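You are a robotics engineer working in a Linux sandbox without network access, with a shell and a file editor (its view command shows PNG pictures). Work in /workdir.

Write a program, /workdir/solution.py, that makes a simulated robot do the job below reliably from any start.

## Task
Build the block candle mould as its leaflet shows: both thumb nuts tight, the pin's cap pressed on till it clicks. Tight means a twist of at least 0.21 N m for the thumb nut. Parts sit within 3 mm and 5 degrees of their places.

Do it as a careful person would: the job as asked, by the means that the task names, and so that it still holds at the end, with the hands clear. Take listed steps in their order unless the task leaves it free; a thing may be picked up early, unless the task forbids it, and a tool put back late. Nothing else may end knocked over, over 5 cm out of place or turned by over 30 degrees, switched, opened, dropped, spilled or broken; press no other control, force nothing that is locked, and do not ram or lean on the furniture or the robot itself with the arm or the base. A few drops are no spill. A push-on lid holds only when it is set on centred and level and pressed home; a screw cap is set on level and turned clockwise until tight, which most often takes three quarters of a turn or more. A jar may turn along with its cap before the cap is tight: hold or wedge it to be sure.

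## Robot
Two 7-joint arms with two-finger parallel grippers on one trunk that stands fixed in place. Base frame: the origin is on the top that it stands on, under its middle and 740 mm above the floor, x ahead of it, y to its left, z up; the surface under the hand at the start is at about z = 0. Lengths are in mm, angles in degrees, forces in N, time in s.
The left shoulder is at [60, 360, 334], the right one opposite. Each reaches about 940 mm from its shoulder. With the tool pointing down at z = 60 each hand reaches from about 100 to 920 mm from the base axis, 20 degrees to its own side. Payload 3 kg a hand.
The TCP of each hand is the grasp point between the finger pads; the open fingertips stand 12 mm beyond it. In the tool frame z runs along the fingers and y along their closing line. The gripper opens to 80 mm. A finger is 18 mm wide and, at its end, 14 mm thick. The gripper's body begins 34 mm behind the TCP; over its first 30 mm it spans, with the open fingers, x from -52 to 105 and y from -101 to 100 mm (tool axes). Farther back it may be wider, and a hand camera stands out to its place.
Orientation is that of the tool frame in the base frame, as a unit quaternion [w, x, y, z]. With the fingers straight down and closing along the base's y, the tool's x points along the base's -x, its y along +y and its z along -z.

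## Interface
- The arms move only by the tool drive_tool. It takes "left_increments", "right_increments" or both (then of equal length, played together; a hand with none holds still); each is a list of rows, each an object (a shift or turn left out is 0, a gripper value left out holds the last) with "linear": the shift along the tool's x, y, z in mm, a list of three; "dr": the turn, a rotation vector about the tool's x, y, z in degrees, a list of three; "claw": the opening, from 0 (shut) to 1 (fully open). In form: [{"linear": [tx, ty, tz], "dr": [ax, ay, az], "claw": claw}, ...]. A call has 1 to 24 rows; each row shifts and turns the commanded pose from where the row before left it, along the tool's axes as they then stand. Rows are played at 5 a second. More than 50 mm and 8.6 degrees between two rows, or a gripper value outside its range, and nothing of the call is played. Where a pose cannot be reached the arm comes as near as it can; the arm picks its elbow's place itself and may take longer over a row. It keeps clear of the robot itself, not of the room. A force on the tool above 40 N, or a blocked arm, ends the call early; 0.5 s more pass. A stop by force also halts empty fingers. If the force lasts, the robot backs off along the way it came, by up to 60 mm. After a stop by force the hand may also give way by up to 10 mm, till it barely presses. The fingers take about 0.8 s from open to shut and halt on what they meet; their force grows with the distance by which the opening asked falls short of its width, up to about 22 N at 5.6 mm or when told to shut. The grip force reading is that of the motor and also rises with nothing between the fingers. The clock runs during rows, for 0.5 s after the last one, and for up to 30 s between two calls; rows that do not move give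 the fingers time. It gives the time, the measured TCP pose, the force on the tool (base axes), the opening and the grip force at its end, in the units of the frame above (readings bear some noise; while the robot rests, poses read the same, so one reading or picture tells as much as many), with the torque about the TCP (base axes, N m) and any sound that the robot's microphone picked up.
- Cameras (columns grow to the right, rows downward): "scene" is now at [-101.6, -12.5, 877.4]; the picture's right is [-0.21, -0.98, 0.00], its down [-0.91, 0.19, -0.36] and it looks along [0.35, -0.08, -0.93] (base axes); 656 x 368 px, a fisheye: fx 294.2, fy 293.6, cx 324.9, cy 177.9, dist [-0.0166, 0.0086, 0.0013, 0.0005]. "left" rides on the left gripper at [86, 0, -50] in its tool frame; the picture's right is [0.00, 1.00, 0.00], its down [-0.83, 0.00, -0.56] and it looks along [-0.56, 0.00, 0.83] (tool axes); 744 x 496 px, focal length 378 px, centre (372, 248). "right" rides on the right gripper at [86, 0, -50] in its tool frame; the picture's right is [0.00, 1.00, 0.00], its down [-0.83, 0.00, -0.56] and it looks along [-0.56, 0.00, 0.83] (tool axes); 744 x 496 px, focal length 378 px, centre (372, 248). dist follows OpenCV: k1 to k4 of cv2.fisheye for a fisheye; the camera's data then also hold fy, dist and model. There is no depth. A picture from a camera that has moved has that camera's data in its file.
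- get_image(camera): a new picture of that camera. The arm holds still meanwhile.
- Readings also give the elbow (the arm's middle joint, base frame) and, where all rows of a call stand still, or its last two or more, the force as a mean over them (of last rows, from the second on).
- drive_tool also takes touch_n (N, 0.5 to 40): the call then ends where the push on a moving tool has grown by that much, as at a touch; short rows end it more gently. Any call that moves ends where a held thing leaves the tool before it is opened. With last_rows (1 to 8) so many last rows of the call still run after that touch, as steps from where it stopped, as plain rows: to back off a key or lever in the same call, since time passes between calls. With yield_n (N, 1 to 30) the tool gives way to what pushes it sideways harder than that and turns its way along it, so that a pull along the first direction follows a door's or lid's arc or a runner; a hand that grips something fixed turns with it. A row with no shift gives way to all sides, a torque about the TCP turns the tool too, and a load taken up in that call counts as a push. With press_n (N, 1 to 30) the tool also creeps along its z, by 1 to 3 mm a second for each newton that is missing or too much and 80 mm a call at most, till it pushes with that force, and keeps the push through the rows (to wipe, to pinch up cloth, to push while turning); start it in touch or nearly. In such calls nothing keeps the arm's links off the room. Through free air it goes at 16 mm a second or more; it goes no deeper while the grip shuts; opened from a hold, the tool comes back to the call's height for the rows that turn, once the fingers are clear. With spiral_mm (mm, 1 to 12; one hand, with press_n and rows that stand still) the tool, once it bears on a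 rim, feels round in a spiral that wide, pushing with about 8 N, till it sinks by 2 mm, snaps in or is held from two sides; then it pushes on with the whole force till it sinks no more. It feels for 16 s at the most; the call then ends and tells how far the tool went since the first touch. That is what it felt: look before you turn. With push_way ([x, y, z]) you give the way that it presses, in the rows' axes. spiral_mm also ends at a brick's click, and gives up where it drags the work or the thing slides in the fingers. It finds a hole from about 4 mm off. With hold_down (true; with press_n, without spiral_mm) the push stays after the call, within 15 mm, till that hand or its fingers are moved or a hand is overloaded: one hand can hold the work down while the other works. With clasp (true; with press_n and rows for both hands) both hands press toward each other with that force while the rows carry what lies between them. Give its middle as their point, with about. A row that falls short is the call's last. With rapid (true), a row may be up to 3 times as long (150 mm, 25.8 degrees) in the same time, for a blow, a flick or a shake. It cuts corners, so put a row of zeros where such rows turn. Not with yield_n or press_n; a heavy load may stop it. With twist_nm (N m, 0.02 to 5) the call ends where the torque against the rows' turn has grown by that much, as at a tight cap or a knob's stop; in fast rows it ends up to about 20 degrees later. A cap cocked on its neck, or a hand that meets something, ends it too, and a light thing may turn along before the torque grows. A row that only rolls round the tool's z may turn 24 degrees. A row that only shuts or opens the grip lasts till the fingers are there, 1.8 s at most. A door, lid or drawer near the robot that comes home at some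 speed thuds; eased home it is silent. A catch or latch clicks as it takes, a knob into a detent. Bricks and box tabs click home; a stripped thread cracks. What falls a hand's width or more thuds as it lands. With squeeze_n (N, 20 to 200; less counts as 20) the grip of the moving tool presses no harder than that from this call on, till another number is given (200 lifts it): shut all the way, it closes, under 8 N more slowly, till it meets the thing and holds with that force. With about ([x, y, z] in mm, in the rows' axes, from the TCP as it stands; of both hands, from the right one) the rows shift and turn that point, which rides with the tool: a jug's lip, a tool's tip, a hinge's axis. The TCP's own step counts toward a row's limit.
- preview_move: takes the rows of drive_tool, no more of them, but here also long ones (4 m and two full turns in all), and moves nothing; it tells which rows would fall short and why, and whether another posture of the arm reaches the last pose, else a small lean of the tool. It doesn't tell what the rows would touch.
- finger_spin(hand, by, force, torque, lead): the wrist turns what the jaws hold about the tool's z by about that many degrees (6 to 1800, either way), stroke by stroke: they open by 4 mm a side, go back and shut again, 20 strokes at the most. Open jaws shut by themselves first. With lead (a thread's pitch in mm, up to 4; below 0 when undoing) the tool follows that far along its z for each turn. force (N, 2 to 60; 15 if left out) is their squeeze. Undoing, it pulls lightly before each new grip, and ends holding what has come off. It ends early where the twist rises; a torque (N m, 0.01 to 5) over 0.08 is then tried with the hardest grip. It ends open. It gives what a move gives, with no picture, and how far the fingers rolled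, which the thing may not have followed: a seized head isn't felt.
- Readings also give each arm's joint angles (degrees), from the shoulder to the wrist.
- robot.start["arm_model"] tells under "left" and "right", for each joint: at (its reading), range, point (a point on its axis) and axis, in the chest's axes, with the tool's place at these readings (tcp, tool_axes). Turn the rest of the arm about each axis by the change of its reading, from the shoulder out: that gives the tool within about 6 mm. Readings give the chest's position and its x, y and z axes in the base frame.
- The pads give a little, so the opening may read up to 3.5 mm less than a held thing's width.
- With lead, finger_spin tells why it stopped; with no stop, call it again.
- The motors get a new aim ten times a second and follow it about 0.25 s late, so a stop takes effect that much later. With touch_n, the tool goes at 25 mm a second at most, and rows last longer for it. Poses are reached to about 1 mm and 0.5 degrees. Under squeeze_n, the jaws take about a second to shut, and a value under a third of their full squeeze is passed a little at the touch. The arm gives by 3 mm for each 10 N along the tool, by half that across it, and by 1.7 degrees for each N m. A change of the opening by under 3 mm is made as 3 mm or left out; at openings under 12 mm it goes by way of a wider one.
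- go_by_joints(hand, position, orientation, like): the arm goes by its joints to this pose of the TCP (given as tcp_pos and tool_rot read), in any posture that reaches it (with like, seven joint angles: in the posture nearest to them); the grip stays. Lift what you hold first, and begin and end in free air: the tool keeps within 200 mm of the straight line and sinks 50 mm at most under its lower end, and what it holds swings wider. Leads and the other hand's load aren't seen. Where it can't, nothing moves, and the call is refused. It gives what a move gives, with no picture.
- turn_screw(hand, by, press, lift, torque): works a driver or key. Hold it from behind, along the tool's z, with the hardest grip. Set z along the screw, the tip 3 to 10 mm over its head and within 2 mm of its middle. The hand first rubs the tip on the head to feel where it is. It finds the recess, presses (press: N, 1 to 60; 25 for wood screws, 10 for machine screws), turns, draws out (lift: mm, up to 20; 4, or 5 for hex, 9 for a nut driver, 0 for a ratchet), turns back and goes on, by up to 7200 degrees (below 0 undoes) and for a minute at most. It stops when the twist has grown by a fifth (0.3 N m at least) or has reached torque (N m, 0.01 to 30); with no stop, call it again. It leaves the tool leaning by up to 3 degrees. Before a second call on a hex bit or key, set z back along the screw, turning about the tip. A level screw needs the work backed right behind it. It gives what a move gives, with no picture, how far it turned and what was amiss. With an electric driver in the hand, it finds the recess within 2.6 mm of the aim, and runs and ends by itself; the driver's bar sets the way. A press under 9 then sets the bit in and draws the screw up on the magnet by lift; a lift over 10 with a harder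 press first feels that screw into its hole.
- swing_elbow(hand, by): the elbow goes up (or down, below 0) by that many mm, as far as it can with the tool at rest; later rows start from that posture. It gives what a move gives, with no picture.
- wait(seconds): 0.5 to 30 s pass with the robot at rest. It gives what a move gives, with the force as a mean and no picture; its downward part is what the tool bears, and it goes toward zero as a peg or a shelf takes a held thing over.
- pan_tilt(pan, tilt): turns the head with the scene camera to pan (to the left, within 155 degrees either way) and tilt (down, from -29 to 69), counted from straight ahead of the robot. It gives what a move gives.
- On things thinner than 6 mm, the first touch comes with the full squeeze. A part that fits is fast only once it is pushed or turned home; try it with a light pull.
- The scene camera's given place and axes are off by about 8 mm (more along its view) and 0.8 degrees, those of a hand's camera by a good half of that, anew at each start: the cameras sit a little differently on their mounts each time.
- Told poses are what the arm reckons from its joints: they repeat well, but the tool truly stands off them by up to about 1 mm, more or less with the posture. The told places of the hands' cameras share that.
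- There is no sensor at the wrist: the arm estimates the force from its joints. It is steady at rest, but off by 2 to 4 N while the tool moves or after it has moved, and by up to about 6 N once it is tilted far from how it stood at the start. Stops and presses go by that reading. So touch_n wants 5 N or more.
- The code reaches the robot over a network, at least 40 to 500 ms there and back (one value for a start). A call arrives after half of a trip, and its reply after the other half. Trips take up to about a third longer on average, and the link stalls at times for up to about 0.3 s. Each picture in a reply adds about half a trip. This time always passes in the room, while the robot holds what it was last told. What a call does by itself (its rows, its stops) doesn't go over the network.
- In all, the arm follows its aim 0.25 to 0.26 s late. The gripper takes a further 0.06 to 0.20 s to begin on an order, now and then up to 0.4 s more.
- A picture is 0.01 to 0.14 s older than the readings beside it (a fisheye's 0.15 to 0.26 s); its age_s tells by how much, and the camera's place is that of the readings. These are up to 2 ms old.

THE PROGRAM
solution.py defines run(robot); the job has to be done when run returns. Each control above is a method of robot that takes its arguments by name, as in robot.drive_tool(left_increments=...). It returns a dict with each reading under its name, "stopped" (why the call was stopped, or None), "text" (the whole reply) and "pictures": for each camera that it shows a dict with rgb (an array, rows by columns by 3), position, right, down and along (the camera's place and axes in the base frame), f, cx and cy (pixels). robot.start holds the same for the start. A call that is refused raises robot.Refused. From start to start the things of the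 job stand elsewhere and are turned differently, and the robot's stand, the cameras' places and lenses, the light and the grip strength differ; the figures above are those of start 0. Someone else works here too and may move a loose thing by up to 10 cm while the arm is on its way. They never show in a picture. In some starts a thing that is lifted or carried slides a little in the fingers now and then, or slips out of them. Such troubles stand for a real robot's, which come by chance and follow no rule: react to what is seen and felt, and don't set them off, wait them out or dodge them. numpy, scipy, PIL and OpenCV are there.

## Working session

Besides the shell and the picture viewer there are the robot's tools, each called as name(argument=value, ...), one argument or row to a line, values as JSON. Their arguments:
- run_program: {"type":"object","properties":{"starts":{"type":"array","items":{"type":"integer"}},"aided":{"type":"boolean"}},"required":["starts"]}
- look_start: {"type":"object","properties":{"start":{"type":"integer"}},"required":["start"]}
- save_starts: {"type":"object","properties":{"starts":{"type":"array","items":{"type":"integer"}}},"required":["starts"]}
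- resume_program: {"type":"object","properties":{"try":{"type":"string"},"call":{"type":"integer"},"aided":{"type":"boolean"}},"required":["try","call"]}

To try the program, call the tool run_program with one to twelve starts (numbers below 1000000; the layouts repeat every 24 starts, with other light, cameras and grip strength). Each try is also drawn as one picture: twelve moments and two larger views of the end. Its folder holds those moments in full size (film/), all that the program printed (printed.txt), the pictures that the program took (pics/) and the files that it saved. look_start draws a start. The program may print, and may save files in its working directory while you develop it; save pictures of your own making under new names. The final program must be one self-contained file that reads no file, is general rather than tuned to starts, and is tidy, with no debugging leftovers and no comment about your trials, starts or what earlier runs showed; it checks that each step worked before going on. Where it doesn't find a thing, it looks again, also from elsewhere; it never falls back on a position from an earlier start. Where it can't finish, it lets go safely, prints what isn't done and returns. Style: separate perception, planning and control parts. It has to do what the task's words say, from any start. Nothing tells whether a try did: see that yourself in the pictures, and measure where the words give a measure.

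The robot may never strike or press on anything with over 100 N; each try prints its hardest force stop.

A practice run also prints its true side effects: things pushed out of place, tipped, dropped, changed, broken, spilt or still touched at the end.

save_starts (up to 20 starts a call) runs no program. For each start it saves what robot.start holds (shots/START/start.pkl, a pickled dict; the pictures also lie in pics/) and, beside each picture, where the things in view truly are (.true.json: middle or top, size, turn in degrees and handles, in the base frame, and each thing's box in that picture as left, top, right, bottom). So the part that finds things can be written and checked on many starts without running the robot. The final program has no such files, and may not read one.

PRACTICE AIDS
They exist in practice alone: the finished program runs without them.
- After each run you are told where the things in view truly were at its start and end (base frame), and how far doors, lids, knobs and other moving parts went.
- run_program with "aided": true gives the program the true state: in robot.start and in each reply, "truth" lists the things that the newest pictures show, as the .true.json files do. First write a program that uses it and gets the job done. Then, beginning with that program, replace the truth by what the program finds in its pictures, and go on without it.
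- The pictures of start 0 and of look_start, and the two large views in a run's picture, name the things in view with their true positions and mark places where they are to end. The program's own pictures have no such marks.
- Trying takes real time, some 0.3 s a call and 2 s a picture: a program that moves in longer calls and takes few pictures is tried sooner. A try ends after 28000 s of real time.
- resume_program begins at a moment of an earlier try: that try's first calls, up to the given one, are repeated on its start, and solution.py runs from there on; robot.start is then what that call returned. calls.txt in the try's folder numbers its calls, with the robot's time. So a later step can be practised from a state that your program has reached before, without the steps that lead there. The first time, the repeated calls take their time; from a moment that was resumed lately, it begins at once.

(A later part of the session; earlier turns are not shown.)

run_program(
  starts=[223,235,231,217],
  aided=true,
)

```text
start 223: the program ran to its end; ended at 1678 s after 959 calls; force stops 0; side effects: none; picture: runs/054_start223/film.png
truly, at the start (base frame, mm): mould base middle [260.0, -130.0, 69.0], turned 27.0 degrees; mould pad middle [180.0, -280.0, 7.0], turned -99.0 degrees; corner post middle [319.0, 121.0, 55.0], turned -99.0 degrees; corner post middle [311.0, 72.0, 55.0], turned -99.0 degrees; corner post middle [270.0, 130.0, 55.0], turned -99.0 degrees; corner post middle [262.0, 80.0, 55.0], turned -99.0 degrees; fluted mould wall middle [217.0, 113.0, 48.0], turned -99.0 degrees; fluted mould wall middle [179.0, 119.0, 48.0], turned -99.0 degrees; smooth mould wall middle [142.0, 126.0, 48.0], turned -99.0 degrees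; smooth mould wall middle [104.0, 132.0, 48.0], turned -99.0 degrees; top frame middle [371.0, -338.0, 17.0], turned -91.0 degrees; centring bar middle [283.0, -337.0, 16.0], turned -91.0 degrees; thumb nut middle [236.0, -364.0, 7.0], turned -170.0 degrees; pin cap middle [410.0, -28.0, 8.0], turned 84.0 degrees; mould leaflet middle [584.0, -124.0, 133.0], turned -87.0 degrees; light switch rocker middle [735.0, -250.0, 453.0], turned to 7.0 degrees (shut -7.0, open 7.0)
truly, at the end (base frame, mm): mould base middle [260.0, -130.0, 69.0], turned 27.0 degrees; mould pad middle [260.0, -130.0, 24.0], turned 26.0 degrees; wick pin middle [260.0, -131.0, 85.0], turned 124.0 degrees; corner post middle [212.0, -114.0, 57.0], turned -63.0 degrees; corner post middle [244.0, -178.0, 57.0], turned 117.0 degrees; fluted mould wall middle [292.0, -114.0, 64.0], turned -63.0 degrees; fluted mould wall middle [228.0, -146.0, 64.0], turned -63.0 degrees; smooth mould wall middle [276.0, -161.0, 64.0], turned 27.0 degrees; smooth mould wall middle [244.0, -98.0, 64.0], turned -153.0 degrees; top frame middle [259.0, -130.0, 112.0], turned 27.0 degrees; centring bar middle [260.0, -130.0, 121.0], turned -153.0 degrees; thumb nut middle [190.0, -165.0, 138.0], turned 124.0 degrees; thumb nut middle [330.0, -95.0, 138.0], turned -101.0 degrees
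truly, parts that move: light switch rocker turns from -7 (shut) to 7 (open) degrees: 7 at the start, 7 to 7 on the way, 7 at the end
Trouble: the left arm was stopped: stopped (left hand): the held thing left the tool; the commanded pose is now the measured one.
The post is no longer in the fingers.
The post is found 3 mm from where it was thought to be, tilted by 0 degrees.
The mould is built.

start 235: the program ran to its end; ended at 1723 s after 949 calls; force stops 0; side effects: none; picture: runs/054_start235/film.png
truly, at the start (base frame, mm): mould base middle [349.0, -123.0, 69.0], turned -29.0 degrees; mould pad middle [164.0, -139.0, 7.0], turned -25.0 degrees; corner post middle [330.0, 150.0, 55.0], turned -91.0 degrees; corner post middle [330.0, 100.0, 55.0], turned -91.0 degrees; corner post middle [280.0, 151.0, 55.0], turned -91.0 degrees; corner post middle [280.0, 101.0, 55.0], turned -91.0 degrees; fluted mould wall middle [230.0, 127.0, 48.0], turned -91.0 degrees; fluted mould wall middle [192.0, 127.0, 48.0], turned -91.0 degrees; smooth mould wall middle [154.0, 128.0, 48.0], turned -91.0 degrees; smooth mould wall middle [116.0, 128.0, 48.0], turned -91.0 degrees; top frame middle [402.0, -344.0, 17.0], turned -86.0 degrees; centring bar middle [315.0, -350.0, 16.0], turned -86.0 degrees; thumb nut middle [260.0, -415.0, 7.0], turned -135.0 degrees; thumb nut middle [185.0, -240.0, 7.0], turned 87.0 degrees; light switch rocker middle [785.0, -250.0, 453.0], turned to 7.0 degrees (shut -7.0, open 7.0); mould leaflet middle [618.0, -142.0, 133.0], turned -95.0 degrees
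truly, at the end (base frame, mm): mould base middle [349.0, -124.0, 69.0], turned -29.0 degrees; mould pad middle [350.0, -123.0, 24.0], turned -119.0 degrees; wick pin middle [350.0, -124.0, 85.0], turned 130.0 degrees; corner post middle [398.0, -110.0, 57.0], turned 62.0 degrees; corner post middle [335.0, -75.0, 57.0], turned -29.0 degrees; corner post middle [364.0, -173.0, 57.0], turned -28.0 degrees; corner post middle [300.0, -138.0, 57.0], turned -119.0 degrees; fluted mould wall middle [381.0, -141.0, 64.0], turned 61.0 degrees; fluted mould wall middle [318.0, -107.0, 64.0], turned 61.0 degrees; smooth mould wall middle [332.0, -155.0, 64.0], turned 151.0 degrees; top frame middle [350.0, -123.0, 112.0], turned 151.0 degrees; centring bar middle [350.0, -124.0, 121.0], turned -29.0 degrees; thumb nut middle [418.0, -161.0, 138.0], turned -44.0 degrees; thumb nut middle [281.0, -86.0, 138.0], turned 68.0 degrees; pin cap middle [350.0, -124.0, 144.0], turned 112.0 degrees
truly, parts that move: light switch rocker turns from -7 (shut) to 7 (open) degrees: 7 at the start, 7 to 7 on the way, 7 at the end
Trouble: the right hand was stopped: stopped in row 4 (right hand): the held thing left the tool; the commanded pose is now the measured one.
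The nut is no longer in the fingers.
The nut is found 12 mm from where it was thought to be, tilted by 0 degrees.
The mould is built.

start 231: the program ran to its end; ended at 1802 s after 1038 calls; force stops 0; side effects: none; picture: runs/054_start231/film.png
truly, at the start (base frame, mm): mould base middle [326.0, -393.0, 69.0], turned -131.0 degrees; wick pin middle [415.0, -224.0, 64.0], turned 90.0 degrees; corner post middle [441.0, -122.0, 55.0], turned -90.0 degrees; corner post middle [440.0, -172.0, 55.0], turned -90.0 degrees; corner post middle [391.0, -122.0, 55.0], turned -90.0 degrees; corner post middle [390.0, -172.0, 55.0], turned -90.0 degrees; fluted mould wall middle [340.0, -147.0, 48.0], turned -90.0 degrees; fluted mould wall middle [302.0, -147.0, 48.0], turned -90.0 degrees; smooth mould wall middle [264.0, -147.0, 48.0], turned -90.0 degrees; smooth mould wall middle [226.0, -147.0, 48.0], turned -90.0 degrees; top frame middle [434.0, -652.0, 17.0], turned -92.0 degrees; centring bar middle [346.0, -649.0, 16.0], turned -92.0 degrees; mould leaflet middle [615.0, -412.0, 133.0], turned -94.0 degrees; frame rest middle [408.0, -651.0, 6.0], turned -92.0 degrees; puzzle leaflet middle [604.0, 190.0, 133.0], turned -90.0 degrees; white interlocking candle middle [405.0, -52.0, 17.0], turned -85.0 degrees
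truly, at the end (base frame, mm): mould base middle [366.0, -406.0, 69.0], turned -130.0 degrees; mould pad middle [366.0, -406.0, 24.0], turned -41.0 degrees; wick pin middle [366.0, -406.0, 85.0], turned 142.0 degrees; corner post middle [370.0, -457.0, 57.0], turned 140.0 degrees; corner post middle [416.0, -402.0, 57.0], turned -130.0 degrees; corner post middle [361.0, -356.0, 57.0], turned -40.0 degrees; corner post middle [315.0, -410.0, 57.0], turned 140.0 degrees; fluted mould wall middle [389.0, -379.0, 64.0], turned 139.0 degrees; fluted mould wall middle [342.0, -433.0, 64.0], turned -40.0 degrees; smooth mould wall middle [393.0, -430.0, 64.0], turned -130.0 degrees; smooth mould wall middle [337.0, -383.0, 64.0], turned -130.0 degrees; top frame middle [366.0, -407.0, 112.0], turned -130.0 degrees; centring bar middle [366.0, -406.0, 121.0], turned 50.0 degrees; thumb nut middle [416.0, -347.0, 138.0], turned 139.0 degrees; thumb nut middle [315.0, -466.0, 138.0], turned -8.0 degrees; pin cap middle [366.0, -406.0, 144.0], turned 155.0 degrees
truly, parts that move: light switch rocker turns from -7 (shut) to 7 (open) degrees: 7 at the start, 7 to 7 on the way, 7 at the end
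Trouble: the fingers closed to 43 mm on the pad.
Trouble: the right hand was stopped: stopped in row 6 (right hand): the held thing left the tool; the commanded pose is now the measured one.
The bar is no longer in the fingers.
The bar is found 12 mm from where it was thought to be, tilted by 0 degrees.
Trouble: the right hand was stopped: stopped in row 7 (right hand): the held thing left the tool; the commanded pose is now the measured one.
The bar is no longer in the fingers.
The bar is found 13 mm from where it was thought to be, tilted by 0 degrees.
Trouble: the right hand was stopped: stopped in row 6 (right hand): the held thing left the tool; the commanded pose is now the measured one.
The cap is no longer in the fingers.
The cap is found 3 mm from where it was thought to be, tilted by 0 degrees.
The mould is built.

start 217: the program ran to its end; ended at 1798 s after 1005 calls; force stops 0; side effects: none; picture: runs/054_start217/film.png
truly, at the start (base frame, mm): mould base middle [382.0, -413.0, 69.0], turned -43.0 degrees; wick pin middle [378.0, -266.0, 64.0], turned 88.0 degrees; corner post middle [407.0, -165.0, 55.0], turned -92.0 degrees; corner post middle [405.0, -215.0, 55.0], turned -92.0 degrees; corner post middle [357.0, -163.0, 55.0], turned -92.0 degrees; corner post middle [355.0, -213.0, 55.0], turned -92.0 degrees; fluted mould wall middle [306.0, -186.0, 48.0], turned -92.0 degrees; fluted mould wall middle [268.0, -184.0, 48.0], turned -92.0 degrees; smooth mould wall middle [230.0, -183.0, 48.0], turned -92.0 degrees; smooth mould wall middle [192.0, -181.0, 48.0], turned -92.0 degrees; top frame middle [410.0, -628.0, 17.0], turned -88.0 degrees; centring bar middle [322.0, -631.0, 16.0], turned -88.0 degrees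; frame rest middle [384.0, -629.0, 6.0], turned -88.0 degrees; mould leaflet middle [630.0, -443.0, 133.0], turned -87.0 degrees; white interlocking candle middle [405.0, -52.0, 17.0], turned -85.0 degrees; puzzle leaflet middle [604.0, 190.0, 133.0], turned -90.0 degrees
truly, at the end (base frame, mm): mould base middle [382.0, -414.0, 69.0], turned -43.0 degrees; mould pad middle [383.0, -414.0, 24.0], turned 47.0 degrees; wick pin middle [383.0, -414.0, 85.0], turned 137.0 degrees; corner post middle [433.0, -412.0, 57.0], turned 137.0 degrees; corner post middle [380.0, -363.0, 57.0], turned 136.0 degrees; corner post middle [384.0, -464.0, 57.0], turned -133.0 degrees; corner post middle [331.0, -415.0, 57.0], turned 136.0 degrees; fluted mould wall middle [356.0, -389.0, 64.0], turned -133.0 degrees; fluted mould wall middle [408.0, -439.0, 64.0], turned -133.0 degrees; smooth mould wall middle [406.0, -388.0, 64.0], turned -44.0 degrees; smooth mould wall middle [357.0, -440.0, 64.0], turned -43.0 degrees; top frame middle [382.0, -413.0, 112.0], turned -43.0 degrees; centring bar middle [382.0, -414.0, 121.0], turned -43.0 degrees; thumb nut middle [439.0, -467.0, 138.0], turned 145.0 degrees; thumb nut middle [325.0, -360.0, 138.0], turned -126.0 degrees; pin cap middle [383.0, -414.0, 144.0], turned -5.0 degrees
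truly, parts that move: light switch rocker turns from -7 (shut) to 7 (open) degrees: 7 at the start, 7 to 7 on the way, 7 at the end
Trouble: the nut is not seen where it should be.
The nut is found 2 mm from where it was thought to be, tilted by 0 degrees.
Trouble: the right hand was stopped: stopped in row 7 (right hand): the held thing left the tool; the commanded pose is now the measured one.
The nut is no longer in the fingers.
The nut is found 2 mm from where it was thought to be, tilted by 0 degrees.
The mould is built.
```

```bash
cd /workdir && bash dev/sum.sh 054; grep -l leant runs/054*/log.txt; cat src/30_perception.py
```

```text
== 054_start217
pad:r30(4) pin:r(1) post:r(1) post:r(2) post:l12(4) post:r(1) p4.4 SPIRAL[-1.2 1.7 14.1 0.5 0.6 -0.1] flut:r12d17(3) flut:r12d17(3) smoo:r25d17(4) smoo:r38d28(5) SLID[-1.9 0.1 1.2 -0.3 0.7 -0.4] smoo:r38d28(1) SLID[-2.4 -0.1 3.0 0.4 -0.1 -0.1] fram:r(1) bar:r(1) dn1.6 nut:r(0) <INJECT mark [204. -608. 7.]> nut:r(0)>None SLID[1.2 0.0 1.9 0.0 1.5 0.2] {Trouble: the nut is not seen where it should be.} <SEEK nut [149.4 -596.5 10.9 65.7 -60.4 -68.3] 0.04 None [0.02, 0.03, 0.03, 0.04]> <SEEK nut [149.4 -596.3 13. 77.9 -67.8 -60.5] 0.05 None [0.02, 0.03, 0.05, 0.05]> <SEEK nut [205.3 -606.8 0.4 -0. 0. 0.] 0.91 None [0.19, 0.91]> {The nut is found 2 mm from where it was thought to be, tilted by 0 degrees.} bar:r2(1) dn1.6 SLID[-0.3 0.3 0.2 0.0 2.6 0.3] bar:r2(1) SLID[-0.2 0.0 2.3 0.1 2.5 0.0] nut:r(0) nut:r25(3) {Trouble: the right hand was stopped: stopped in row 7 (right hand): the held thing left the tool; the comma} {The nut is no longer in the fingers.} <SEEK nut [102.3 -682.8 -0.3 -0. 0. 0.] 0.97 None [0.97]> {The nut is found 2 mm from where it was thought to be, tilted by 0 degrees.} nut:r25(3) nut:r25(0) SLID[-0.7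 -0.1 0.9 -0.0 -2.1 -0.0] A:r0 A:l0 cap:r12(2) {The mould is built.} {cpu 278 wall 2165 clock 1798}
== 054_start223
pad:r50(7) SLID[-1.7 0.2 1.4 -0.1 0.5 0.1] MOVED pad[-0.3 -1.4 -2.8 -1.3 0.1 -0.2] sits[-0.3 -1.4 -2.8 -1.3 0.1 -0.2] pad:r51(14)>None pad:r30(3) SLID[2.0 0.1 -0.9 -0.4 -0.2 -0.2] pad:r30d1(0) SLID[-1.9 0.3 0.8 0.2 1.9 -0.2] pin:r(2) post:l(2) post:l(2) {Trouble: the left arm was stopped: stopped (left hand): the held thing left the tool; the commanded pose is} {The post is no longer in the fingers.} <SEEK post [291.3 16.8 17.6 0.1 0.1 -23.9] 0.79 None [0.35, 0.58, 0.61, 0.79]> {The post is found 3 mm from where it was thought to be, tilted by 0 degrees.} post:l(2) SLID[-0.5 -0.2 17.1 -0.0 -0.4 -0.1] post:l(2) post:r(1) post:r(1) post:l(2) flut:rd17(1) flut:r12d17(3) smoo:rd17(3) MOVED smooth wall[0.4 -3.1 -4.7 -1.8 -0.1 0.2] SLID[-0.6 -0.1 0.4 -0.2 1.6 -0.2] smoo:rd17(2) SLID[-0.2 0.1 6.3 -0.1 0.6 0.0] fram:r(1) SLID[-0.1 0.1 0.0 0.1 -2.0 -0.5] dn10.8 bar:l12(4) nut:l(3) <INJECT mark [215. -415. 7.]> nut:l(2)>None bar:r12(2) nut:l(2) nut:l12(4) SLID[0.4 -0.2 2.9 -0.0 0.1 0.0] A:l0 A:r0 cap:r(2) {The mould is built.} {cpu 447 wall 2180 clock 1678}
== 054_start231
A:r28 A:r28 pad:r46(17)>None {Trouble: the fingers closed to 43 mm on the pad.} MOVED pad[-1.1 5.0 -0.0 0.0 0.0 9.7] pad:r46(20)>None pad:r30(3) pin:r(2) post:r(1) post:r(1) post:r12(2) post:l12(4) SLID[-2.6 0.4 10.2 0.0 0.2 0.1] post:l12(3) flut:rd17(2) flut:r12d17(3) smoo:r12d17(2) smoo:r25d22(4) fram:r(1) bar:r(2) {Trouble: the right hand was stopped: stopped in row 6 (right hand): the held thing left the tool; the comma} {The bar is no longer in the fingers.} <SEEK bar [344.3 -651.9 11.5 -1.3 -1.4 93.6] 0.93 None [0.06, 0.93]> {The bar is found 12 mm from where it was thought to be, tilted by 0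 degrees.} bar:r12(2) SLID[-0.4 -0.2 1.1 -0.2 1.6 0.6] dn2.0 nut:r12(2) <INJECT mark [201. -658. 7.]> nut:r12(2)>None MOVED base[-1.1 3.0 0.0 0.1 0.1 0.4] {Trouble: the right hand was stopped: stopped in row 7 (right hand): the held thing left the tool; the comma} {The bar is no longer in the fingers.} <SEEK bar [365.3 -406.8 117.3 -0.5 -0.2 49.4] 0.93 base [0.36, 0.59, 0.93, 0.93]> {The bar is found 13 mm from where it was thought to be, tilted by 0 degrees.} bar:r12(2) SLID[0.6 0.0 2.2 0.1 -0.2 0.2] nut:r12(2) nut:r(1) A:r25 A:r0 cap:r(2) {Trouble: the right hand was stopped: stopped in row 6 (right hand): the held thing left the tool; the comma} {The cap is no longer in the fingers.} <SEEK cap [145.8 -675.7 -0.1 -0. -0. 0.] 1.0 None [1.0]> {The cap is found 3 mm from where it was thought to be, tilted by 0 degrees.} cap:r(2) {The mould is built.} {cpu 324 wall 2057 clock 1802}
== 054_start235
pad:r30(6) SLID[1.1 0.5 -1.2 -0.1 1.6 0.2] pad:r28(7)>None pad:r30(4) SLID[2.2 0.3 -1.3 -0.1 -0.8 -0.1] pad:r31(8)>None pad:r30(4) p1.4 pin:r(0) post:r(0) post:r(1) post:r(1) post:r(1) flut:rd17(1) flut:rd17(1) SLID[0.0 0.2 4.3 -0.0 0.1 -0.1] flut:rd17(1) smoo:rd17(1) MOVED smooth wall[0.6 -0.9 -3.1 -0.3 -0.5 0.3] smoo:rd17(2) fram:r(1) dn11.2 bar:r(3) nut:r25(3) <INJECT mark [185. -239. 7.]> nut:r(0)>None bar:l(2) dn1.6 nut:r(0) {Trouble: the right hand was stopped: stopped in row 4 (right hand): the held thing left the tool; the comma} {The nut is no longer in the fingers.} <SEEK nut [428.4 97.8 -0.1 -0. -0. -0.] 0.97 None [0.97]> {The nut is found 12 mm from where it was thought to be, tilted by 0 degrees.} nut:r(0) nut:l(3) A:r0 A:r0 cap:l(3) SLID[-0.3 -0.1 -0.2 0.0 2.8 -0.0] {The mould is built.} {cpu 443 wall 2281 clock 1723}


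# ================================================================================================
# Perception
# ================================================================================================

# Spans of hue (degrees), saturation, and brightness as a share of the picture's median.
PAINTS = {
    'metal': ((0, 360), (0, 0.3), (0.25, 9)), 'paper': ((0, 360), (0, 0.35), (0.5, 9)),
    'black': ((0, 360), (0, 0.45), (0, 0.7)), 'wood': ((18, 48), (0.2, 0.75), (0.3, 9)),
    'pink': ((305, 368), (0.12, 0.6), (0.5, 9)), 'red': ((345, 378), (0.4, 1), (0.3, 9)),
    'brass': ((25, 62), (0.5, 1), (0.3, 9)), 'teal': ((140, 215), (0.12, 1), (0.15, 9)),
    'amber': ((20, 55), (0.2, 0.9), (0.25, 9)),
}
LYING = (4, 4, 0.7, 0.3, 0.3, 4)  # how far a first guess at a thing on the table may be off
UNSEEN = 0.35  # what an edge counts for where a picture can't show it


@dataclass
class Sighting:
    pose: np.ndarray
    support: float  # the share of the edge points in view that lie on an edge of the picture
    points: int
    on: object = None  # the thing in whose seat or slot it is seen


def best_of(sightings):
    return max(sightings, key=lambda seen: seen.support, default=Sighting(shift(), 0.0, 0))


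class View:
    """One picture of a hand camera, with the pose of the tool, the camera's place on it and the arm's posture."""

    def __init__(self, picture, tool, mount, opening, posture=None):
        self.rgb = picture['rgb'].astype(np.float32)
        self.focal, self.centre = float(picture['f']), np.array([picture['cx'], picture['cy']]) - 0.5
        self.tool, self.mount, self.opening, self.posture = tool, mount, opening, posture
        self.in_front = [(tool, hand_solids(opening)[:6])]
        self._maps = {}

    def past(self, pose, solids):
        """The same picture, blind also where it shows a part in the hand."""
        view = copy.copy(self)
        view.in_front, view._maps = [*self.in_front, (pose, solids)], {}
        return view

    @property
    def camera(self):
        return self.tool @ self.mount

    @property
    def eye(self):
        return self.camera[:3, 3]

    def pixels(self, points):
        local = (points - self.eye) @ self.camera[:3, :3]
        return local[..., :2] / np.maximum(local[..., 2:], 1e-3) * self.focal + self.centre

    def cells(self, points):
        """Rows and columns of points; those outside the picture fall on its border."""
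        at = np.clip(self.pixels(points) + 0.5, 0, np.array(self.rgb.shape[1::-1]) - 1).astype(int)
        return at[..., 1], at[..., 0]

    def sample(self, image, points, shifts, ways=None):
        """An image's values at some points, with a row for each shift that moves them.

        With ways at the points, the image has a layer for each eighth of a half turn.
        """
        axes, (height, width) = self.camera[:3, :3].T, image.shape[-2:]
        x, y, depth = np.float32(axes @ (points - self.eye).T)[:, None] + np.float32(axes @ shifts.T)[:, :, None]
        depth = np.maximum(depth, 1e-3)
        x, y, (column, row) = x / depth, y / depth, (self.centre + 0.5).tolist()
        cells = (np.int32(np.clip(y * self.focal + row, 0, height - 1)) * width
                 + np.int32(np.clip(x * self.focal + column, 0, width - 1)))
        if ways is not None:
            across, down, away = np.float32(axes @ ways.T)
            cells += (np.int32(cv2.phase(across - x * away, down - y * away) * (8 / np.pi) + 0.5) & 7) * height * width
        return image.take(cells)

    def _kept(self, key, make):
        if key not in self._maps:
            self._maps[key] = make()
        return self._maps[key]

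    @property
    def blind(self):
        """The picture's border, and where it shows the fingers."""
        def make():
            mask = np.ones(self.rgb.shape[:2], np.uint8)
            mask[6:-6, 6:-6] = 0
            for pose, solids in self.in_front:
                for solid in solids:
                    skin = carry(pose, box_skin(solid, 20))
                    ahead = self.pixels(skin[(skin - self.eye) @ self.camera[:3, 2] > 10])
                    if len(ahead):
                        cv2.fillConvexPoly(mask, cv2.convexHull(ahead.round().astype(np.int32)), 1)
            return cv2.dilate(mask, np.ones((5, 5), np.uint8)) > 0
        return self._kept('blind', make)

    def painted(self, paint):
        """1 where the picture shows a paint, 0 where it doesn't, a half where it is blind or dazzled."""
        def make():
            hue, saturation, value = cv2.split(cv2.cvtColor(cv2.blur(self.rgb, (3, 3)), cv2.COLOR_RGB2HSV))
            hues, *spans = PAINTS[paint]
            mask = (hue - hues[0]) % 360 <= hues[1] - hues[0]
            for levels, (low, high) in zip((saturation, value / np.median(value[~self.blind])), spans):
                mask &= (levels >= low) & (levels <= high)
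            glare = (value > 235) & ~mask
            return np.where(self.blind | glare, 0.5, mask).astype(np.float32)
        return self._kept(paint, make)

    def edge_maps(self, spread):
        """For eight ways of an edge: how clear an edge of that way lies within so many pixels, up to 255."""
        def make():
            smooth = cv2.GaussianBlur(self.rgb, (0, 0), 0.8)
            gx, gy = (cv2.Sobel(smooth, -1, *order, scale=1 / 8) for order in ((1, 0), (0, 1)))
            rises = [np.linalg.norm(gy * np.float32(np.cos(way)) - gx * np.float32(np.sin(way)), axis=2)
                     for way in np.arange(8) * np.pi / 8]
            disc = cv2.getStructuringElement(cv2.MORPH_ELLIPSE, (2 * spread + 1,) * 2)
            maps = []
            for k in range(8):
                clear = np.clip((rises[k] - 1.5 * rises[k - 4] - 1) / 8, 0, 1)
                clear = cv2.blur(cv2.dilate(clear, disc), (spread | 1, spread | 1))
                maps.append(np.uint8(255 * np.where(self.blind, UNSEEN, clear)))
            return np.array(maps)
        return self._kept(spread, make)

    def sees(self, points, blockers):
        """Which points are in the picture and behind none of the (pose, boxes) blockers."""
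        seen, rays = ~self.blind[self.cells(points)], self.eye - points
        lengths = np.linalg.norm(rays, axis=1)
        for pose, solids in blockers:
            starts = pose[:3, :3].T @ (points - pose[:3, 3]).T
            paces = 1 / (pose[:3, :3].T @ rays.T / lengths + 1e-9)
            low, high = ((solids[:, side, :, None] + 0.3 - 0.6 * side - starts) * paces for side in (0, 1))
            enter, leave = np.minimum(low, high).max(axis=1), np.maximum(low, high).min(axis=1)
            seen &= ~((leave > 1.5) & (enter < np.minimum(leave, lengths))).any(axis=0)
        return seen

    def edge_offsets(self, at, across, reach):
        """How far across, in pixels, the picture's edge lies from each point, and if there is one."""
        steps = np.arange(-reach - 1, reach + 1.01, 0.5)
        beside = np.array([-1, 0, 1])[:, None] * (across[:, None, None, ::-1] * [1, -1])
        grid = at[:, None, None] + steps[:, None, None] * across[:, None, None] + beside
        samples = cv2.remap(self.rgb, grid.reshape(len(at), -1, 2).astype(np.float32), None, cv2.INTER_CUBIC)
        profile = samples.reshape(len(at), len(steps), 3, 3).mean(axis=2)
        rise = np.linalg.norm(profile[:, 2:] - profile[:, :-2], axis=2)
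        before, here, after, steps = rise[:, :-2], rise[:, 1:-1], rise[:, 2:], steps[2:-2]
        merit = here * (here >= before) * (here >= after) * np.exp(-0.5 * (steps / reach) ** 2)
        best = np.arange(len(at)), merit.argmax(axis=1)
        bend = np.minimum(before - 2 * here + after, -1e-6)[best]
        return steps[best[1]] + np.clip(0.25 * (before - after)[best] / bend, -0.25, 0.25), merit[best] > 6

    def outline(self, shape, pose, blockers):
        """The edge points of a shape that this picture should show, and the edges' ways."""
        points, ways = shape.seen_from(carry(inverse(pose), self.eye))
        seen = self.sees(carry(pose, points), [*blockers, (pose, shape.solids)])
        return points[seen], ways[seen]


def fit(views, shape, start, pivot, slack, blockers=(), reaches=(4, 3, 2, 1.5, 1.5)):
    """Draws a pose onto the pictures' edges. Slack is how far it may be off, in the pivot's axes."""
    def placed(step):
        return pivot @ nudge(step) @ inverse(pivot) @ start

    step, stiffness = np.zeros(6), 1 / np.square(slack)
    for reach in reaches:
        pose, rows = placed(step), [np.zeros((0, 8))]
        for view in views:
            points, ways = view.outline(shape, pose, blockers)
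            if len(points):
                at = view.pixels(carry(pose, points))
                across = unit(view.pixels(carry(pose, points + 0.1 * ways)) - at)[:, ::-1] * [1, -1]
                slopes = [((view.pixels(carry(placed(step + small), points)) - at) * across).sum(axis=1)
                          for small in np.eye(6) * 0.01]
                rows.append(np.c_[np.transpose(slopes) / 0.01, np.transpose(view.edge_offsets(at, across, reach))])
        rows = np.concatenate(rows)
        slopes, offsets, found, change = rows[:, :6], rows[:, 6], rows[:, 7] > 0, np.zeros(6)
        for _ in range(5):
            weights = found / (1 + ((offsets - slopes @ change) / max(0.35, reach / 4)) ** 2)
            change = np.linalg.solve(slopes.T * weights @ slopes + np.diag(stiffness),
                                     slopes.T * weights @ offsets - stiffness * step)
        step = step + change
    on_edge = found & (np.abs(offsets - slopes @ change) < 0.8)
    return Sighting(placed(step), on_edge.sum() / max(len(rows), 1), len(rows))


class Template:
    """Some of the edge points that pictures should show of a shape at one pose, for trying poses like it."""

    def __init__(self, views, shape, pose, grain, blockers, count=80):
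        self.parts = []
        for view in views:
            points, ways = view.outline(shape, pose, blockers)
            if len(points):
                share = len(points) / len(shape.seen_from(carry(inverse(pose), view.eye))[0]) / len(views)
                some = np.linspace(0, len(points) - 1, min(len(points), count)).astype(int)
                spread = int(np.clip(0.7 * grain * view.focal / np.linalg.norm(view.eye - pose[:3, 3]), 1, 6))
< truncated lines 208-248 >
...views, shape, pose, slack, blockers, pivot=None):
    """Finds a shape about where it should be: tries poses within twice the slack, then fits the best."""
    pivot = pose if pivot is None else pivot
    corners = carry(inverse(pivot) @ pose, shape.corners)
    levers = np.radians([np.linalg.norm(np.delete(corners, axis, 1), axis=1).max() for axis in range(3)])
    spans = 2 * np.r_[slack[:3], levers * slack[3:]]
    grain = max(2.5 * np.linalg.norm(views[-1].eye - pose[:3, 3]) / views[-1].focal, spans.max() / 6.1)
    template = Template(views, shape, pose, grain, blockers)
    shifts, trials = lattice(grain, *spans[:3]) @ pivot[:3, :3].T, []
    for swing in lattice(grain, *spans[3:]):
        turned = pivot @ turn(*swing / levers) @ inverse(pivot) @ pose
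        merit = template.merit(turned, shifts)
        merit -= 0.02 * (np.linalg.norm(shifts, axis=1) + np.linalg.norm(swing)) / spans.max()
        trials.append((merit.max(), shift(*shifts[merit.argmax()]) @ turned))
    starts = [pose, *(start for _, start in sorted(trials, key=lambda trial: -trial[0])[:2])]
    return best_of(fit(views, shape, start, pivot, slack, blockers, (6, 4, 3, 2, 1.5, 1.5)) for start in starts)


def find_again(views, shape, pose, slack, wide_slack, blockers):
    """Tracks a shape that should not have moved. Gives the sighting and whether it clearly did move."""
    steady = track(views, shape, pose, slack, blockers)
    if steady.support < 0.85:
        moved = track(views, shape, pose, wide_slack, blockers)
        if moved.support > steady.support + 0.15:
            return moved, True
    return steady, False


class Grip:
    """A part in a hand, and what the hand's pictures show of how it sits there."""
    FIRM, SLID = (0.2, 0.6, 0.2, 0.5, 0.1, 0.5), (0.6, 0.6, 1, 0.5, 1.5, 0.5)  # slacks in the tool's axes

    def __init__(self, side, thing, hold, pose, opening):
        self.side, self.thing, self.planned, self.opening = side, thing, hold, opening
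        squared = as_step(pose @ hold.pose) * [1, 0, 1, 0, 1, 0]  # the pads centre the part and square it up
        self.pose = self.anchor = nudge(squared) @ inverse(hold.pose)
        self.stops = 0  # how often the part has stopped above its place
        self.squash = np.diag([1, opening / hold.width if thing.kind is PAD else 1, 1, 1])

    @property
    def hold(self):
        if self.planned.rough or is_near(self.planned.pose, inverse(self.pose), 1.5, 1.5):
            return self.planned
        return Hold(inverse(self.pose), self.planned.width)

    def watch(self, view):
        """Fits the part to a picture of its hand. Gives the picture for looking past the part."""
        shape, frame = self.thing.kind.shape, view.tool @ self.squash
        steady = track([view], shape, frame @ self.anchor, self.FIRM, (), view.tool)
        seen = self.slipped(view, steady) or steady
        if seen.support > 0.4:
            self.pose = inverse(frame) @ seen.pose
            self.pose[:3, :3] = Rotation.from_matrix(self.pose[:3, :3]).as_matrix()
            if seen is not steady:
                log('  SLID', as_step(self.pose @ inverse(self.anchor)))
                self.anchor = self.pose
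        return view.past(view.tool @ self.pose, shape.solids)

    def slipped(self, view, steady):
        """A sighting of the part slid down or swung between the pads, if that fits a picture clearly better."""
        shape, hinge, skin = self.thing.kind.shape, view.tool[:3, 1], carry(self.anchor, self.thing.kind.shape.skin)
        down = unit(hinge[2] * hinge - UP + 0.01 * view.tool[:3, 2])
        depth = np.clip(14 - skin[np.abs(skin[:, 0]) < 12, 2].min(initial=4), 0, 26)
        steps = lattice(1, 4, 0, 26)
        steps = steps[(steps[:, 2] >= -7) & (steps[:, 2] <= depth)]
        shifts = steps @ [np.cross(hinge, down), hinge, down]
        oddness = 0.012 * np.abs(steps[:, 0]) + np.maximum(0.002 * steps[:, 2], -0.012 * steps[:, 2])
        template, trials = Template([view], shape, shift(*down * depth / 3) @ steady.pose, 1.4, (), 160), []
        for swing in lattice(min(np.degrees(1.4 / np.linalg.norm(skin, axis=1).max()), 3), 32)[:, 0]:
            swung, odd = view.tool @ turn(y=swing) @ inverse(view.tool) @ steady.pose, oddness + 0.002 * abs(swing)
            merit = template.merit(swung, shifts) - odd
            trials += [(merit[k], np.r_[steps[k], swing / 2], shift(*shifts[k]) @ swung, odd[k])
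                       for k in np.argsort(-merit)[:3]]

        def worth(seen):
            return (seen.support * min(1, seen.points / 40) + template.merit(seen.pose, np.zeros((1, 3)))[0]) / 2

        best, most, tried = None, worth(steady) + 0.04, []
        for _, step, start, odd in sorted(trials, key=lambda trial: -trial[0]):
            if len(tried) < 5 and all(np.abs(step - other).max() > 2 for other in tried):
                tried.append(step)
                seen = fit([view], shape, start, view.tool, self.SLID, (), (3, 2, 1.5, 1.5))
                if worth(seen) - odd > most:
                    best, most = seen, worth(seen) - odd
        return best


def calibration(views, poses, strays):
    """What lets the poses of a thing on the table agree best in several pictures.

    Gives the camera's place on the tool, the errors of the joints' zeros, and the scatter that is left.
    Strays gives, for such errors, how the tool stood off its told pose in each picture.
    """
    def misses(steps):
        mount, pose = views[0].mount @ nudge(steps[:6]), poses[0] @ nudge(steps[6:12])
        return np.array([as_step(inverse(pose) @ view.tool @ stray @ mount @ inverse(view.camera) @ seen)
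                         for view, stray, seen in zip(views, strays(steps[12:]), poses)])

    def weighed(steps):
        off_table = (poses[0] @ nudge(steps[6:12]))[2, [0, 1, 3]]
        return np.r_[(misses(steps) / [0.25, 0.25, 0.35, 0.15, 0.15, 0.05]).ravel(), off_table / [0.001, 0.001, 0.3],
                     steps[:6] / [5, 5, 5, 0.35, 0.35, 0.35], steps[12:] / 0.1]

    steps = least_squares(weighed, np.zeros(19), loss='soft_l1').x
    return views[0].mount @ nudge(steps[:6]), steps[12:], float(np.sqrt(np.mean(misses(steps)[:, :3] ** 2)))


def credit(views, kind, seen, share=0.0):
    """A sighting with its support lessened where the paint is wrong, or less than a share of the thing shows."""
    facing = sum(len(kind.shape.seen_from(carry(inverse(seen.pose), view.eye))[0]) for view in views)
    seen.support *= min(1, seen.points / max(30, share * facing)) * (1 + paint_merit(views, kind, seen.pose)[0]) / 2
    return seen


def fullest(kind, sightings):
    """The best sighting or, where a thing shows alike either way up, the one there that explains most edges."""
    best = best_of(sightings)
    middle = Thing(kind, best.pose).middle
    rivals = [seen for seen in sightings if np.linalg.norm(Thing(kind, seen.pose).middle - middle) < 8]
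    return max(rivals, key=lambda seen: seen.support * seen.points ** 0.15, default=best)


def attitudes(kind, yaw, step, spin_step):
    """Turns about its middle, some steps apart, that cover all the ways in which a thing can lie."""
    for tilt in np.linspace(0, kind.steepest, round(kind.steepest / step) + 1):
        sine = np.sin(np.radians(tilt))
        span = 360 if sine > 0.01 else kind.period
        spins = np.linspace(0, kind.period, max(1, round(kind.period * sine / spin_step)), endpoint=False)
        for swing in np.linspace(-span / 2, span / 2, max(1, round(span / step)), endpoint=False):
            for spin in spins:
                yield turn(z=yaw + swing) @ turn(x=tilt) @ turn(z=spin) @ shift(z=-kind.height / 2)


class Ground:
    """The heights of the known things around a point of the table."""
    GRAIN, CELLS, WINDOW = 2.0, 300, 175

    def __init__(self, middle, supports):
        self.middle, heights = middle, np.zeros(self.CELLS ** 2, np.float32)
        self.corner = middle - self.GRAIN * self.CELLS / 2
        for pose, solids in supports:
            points = carry(pose, np.concatenate([box_skin(solid, 0.7 * self.GRAIN) for solid in solids]))
            points = points[np.abs(points - middle)[:, :2].max(axis=1) < self.GRAIN * (self.CELLS / 2 - 1)]
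            np.maximum.at(heights, self._cells(points - self.corner), points[:, 2])
        self.heights = cv2.erode(heights.reshape(self.CELLS, -1), np.ones((3, 3)))

    def _cells(self, steps):
        return np.round(steps[:, :2] / self.GRAIN).astype(int) @ [self.CELLS, 1]

    def resting(self, shape, pose, shifts):
        """Level shifts, each raised till the shape just rests on the ground."""
        skin = carry(pose, shape.skin)
        skin = skin[np.argsort(skin[:, 2])]
        underside = skin[np.unique(skin[:, :2] // 6 @ [1, 1000], return_index=True)[1]]
        cells = self._cells(underside - self.corner)[:, None] + self._cells(shifts)
        rises = self.heights.take(cells, mode='clip') - np.float32(underside[:, 2:])
        return np.c_[shifts[:, :2], rises.max(axis=0)]

    def find(self, views, kind, shape, yaw, blockers):
        """Sightings of a thing that lies anyhow on this ground, the likeliest first."""
        reach = np.hypot(kind.girth, kind.height / 2)
        grain = np.clip(reach / 8, 3, 6)
        step, spin_step = np.minimum(np.degrees(1.5 * grain / np.array([reach, kind.girth])), 30)
        window, column, trials = lattice(grain, self.WINDOW, self.WINDOW, 0), np.outer(np.arange(2, 150, 4), UP), []
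        tint = np.mean([view.sample(view.painted(kind.paint), column + self.middle, window) for view in views], axis=0)
        window = window[cKDTree(window[tint.max(axis=1) > 0.45]).query(window)[0] < reach]
        for pose in (shift(*self.middle) @ pose for pose in attitudes(kind, yaw, step, spin_step)):
            shifts = self.resting(kind.shape, pose, window)
            trials.append((pose, shifts[paint_merit(views, kind, pose, shifts) >= 0.4]))
        trials = [(pose, lattice(grain / 2, *[grain / 2] * 3))
                  for pose in likely_poses(views, shape, trials, grain, (), 999, 36)[:120]]
        lean, spin = step / 2 if kind.steepest else 0.05, spin_step / 2 if kind.period else 0.01
        slack = np.array([*[grain / 2] * 3, lean, lean, spin])
        for pose in likely_poses(views, shape, trials, 0.7 * grain, blockers)[:16]:
            seen = track(views, shape, pose, slack, blockers, pose @ shift(z=kind.height / 2))
            gap = abs(self.resting(kind.shape, seen.pose, np.zeros((1, 3)))[0, 2])
            seen.support *= 1 - np.clip(gap - 1, 0, 5) / 20
            yield seen


class Table:
    """Where pictures from above show the table top bare, and where something covers it."""
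    GRAIN, CORNER, CELLS = 3.0, np.array([-90.0, -870.0]), (250, 460)

    def __init__(self, views):
        self.views = views
        grid = np.dstack([np.indices(self.CELLS).transpose(1, 2, 0) * self.GRAIN + self.CORNER,
                          np.zeros(self.CELLS)])
        before_robot = (np.abs(grid[..., :2] - [280, -80]) < [200, 380]).all(axis=2)
        bare = np.zeros(self.CELLS, np.uint8)
        for view in views:
            cells = view.cells(grid)
            tint = np.log(cv2.blur(view.rgb, (3, 3))[cells] + 1) @ [[-0.5, 0.5], [1, 0], [-0.5, -0.5]]
            seen = ~view.blind[cells]
            sample = tint[seen & before_robot]
            green, warm = np.median(sample[sample[:, 0] > np.percentile(sample[:, 0], 45)], axis=0)
            bare |= seen & (np.abs(tint - [1.3 * green, warm]) < [0.78 * green, 0.07]).all(axis=2)
        _, labels, stats, _ = cv2.connectedComponentsWithStats(cv2.morphologyEx(bare, cv2.MORPH_OPEN, np.ones((3, 3))))
        bare = np.uint8((labels > 0) & (stats[labels, cv2.CC_STAT_AREA] > 1000))
        top = cv2.fillConvexPoly(np.zeros_like(bare), cv2.convexHull(cv2.findNonZero(bare)), 1)
        self.points, self.covered = grid[top > 0], grid[top > bare]
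        self._room = cv2.distanceTransform(bare, cv2.DIST_L2, 5) * self.GRAIN

    def room(self, points):
        """How far the table is bare around each point."""
        cells = np.clip((points[..., :2] - self.CORNER) / self.GRAIN + 0.5, 0, np.subtract(self.CELLS, 1)).astype(int)
        return self._room[cells[..., 0], cells[..., 1]]

    def strangers(self, clutter):
        """Points on whatever covers the table ahead of the robot's feet, away from the known things."""
        ahead = self.points[np.abs(self.points[:, 0] - 320) < 140]
        bare = self.room(ahead) > 0
        points = ahead[~bare & (ahead[:, 1] > ahead[bare, 1].min() + 15)]
        return points[clutter.distance(points) > 40][::2] + [0, 0, 36]

    def find(self, kind, blockers, where=None, yaws=None):
        """Sightings of a kind that lies by itself on the table, best first."""
        grain = self.GRAIN * (2 if np.ptp(kind.shape.corners, axis=0).max() > 150 else 1)
        small = kind.girth < 20  # such a thing may pass for bare table, whose colour it mirrors
        where, trials = (self.points if small else self.covered) if where is None else where, []
        where = where[((where[:, :2] - self.CORNER) % grain == 0).all(axis=1)]
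        rest = shift(*-carry(kind.rest, kind.spots[0])[:2]) @ kind.rest
        step = np.degrees(1.5 * grain / np.linalg.norm(carry(rest, kind.shape.skin)[:, :2], axis=1).max())
        for yaw in np.arange(*(yaws or (0, kind.period or 1)), step):
            pose, shifts = turn(z=yaw) @ rest, where
            for spot in () if small else carry(pose, kind.spots):
                shifts = shifts[self.room(shifts + spot) <= 2 * self.GRAIN]
            shifts = shifts[self._apartness(kind, pose, shifts) >= 0.3]
            trials.append((pose, shifts[paint_merit(self.views, kind, pose, shifts) >= 0.45]))
        found = []
        for pose in likely_poses(self.views, kind.shape, trials, grain, blockers)[:8]:
            seen = credit(self.views, kind, fit(self.views, kind.shape, pose, shift(*pose[:3, 3]), LYING, blockers))
            alone = self._apartness(kind, seen.pose)[0]
            seen.support *= min(1, 0.5 + alone) if kind.girth > 40 else min(1, 0.06 + alone) ** 2
            found.append(seen)
        return sorted(found, key=lambda seen: -seen.support)

    def _apartness(self, kind, pose, shifts=np.zeros((1, 3))):
        """The share of a band around a thing in which the table is bare."""
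        corners = carry(pose, kind.shape.corners)[:, :2].astype(np.float32)
        middle, size, angle = cv2.minAreaRect(corners)
        band = cv2.boxPoints((middle, np.add(size, 18), angle))
        sides = np.roll(band, -1, axis=0) - band
        counts = np.round(16 * np.linalg.norm(sides, axis=1) / np.linalg.norm(sides, axis=1).sum())
        band = np.concatenate([corner + np.outer(np.arange(0.5, count) / count, side)
                               for corner, side, count in zip(band, sides, counts)])
        return (self.room(band + shifts[:, None, :2]) > 0).mean(axis=1)
```

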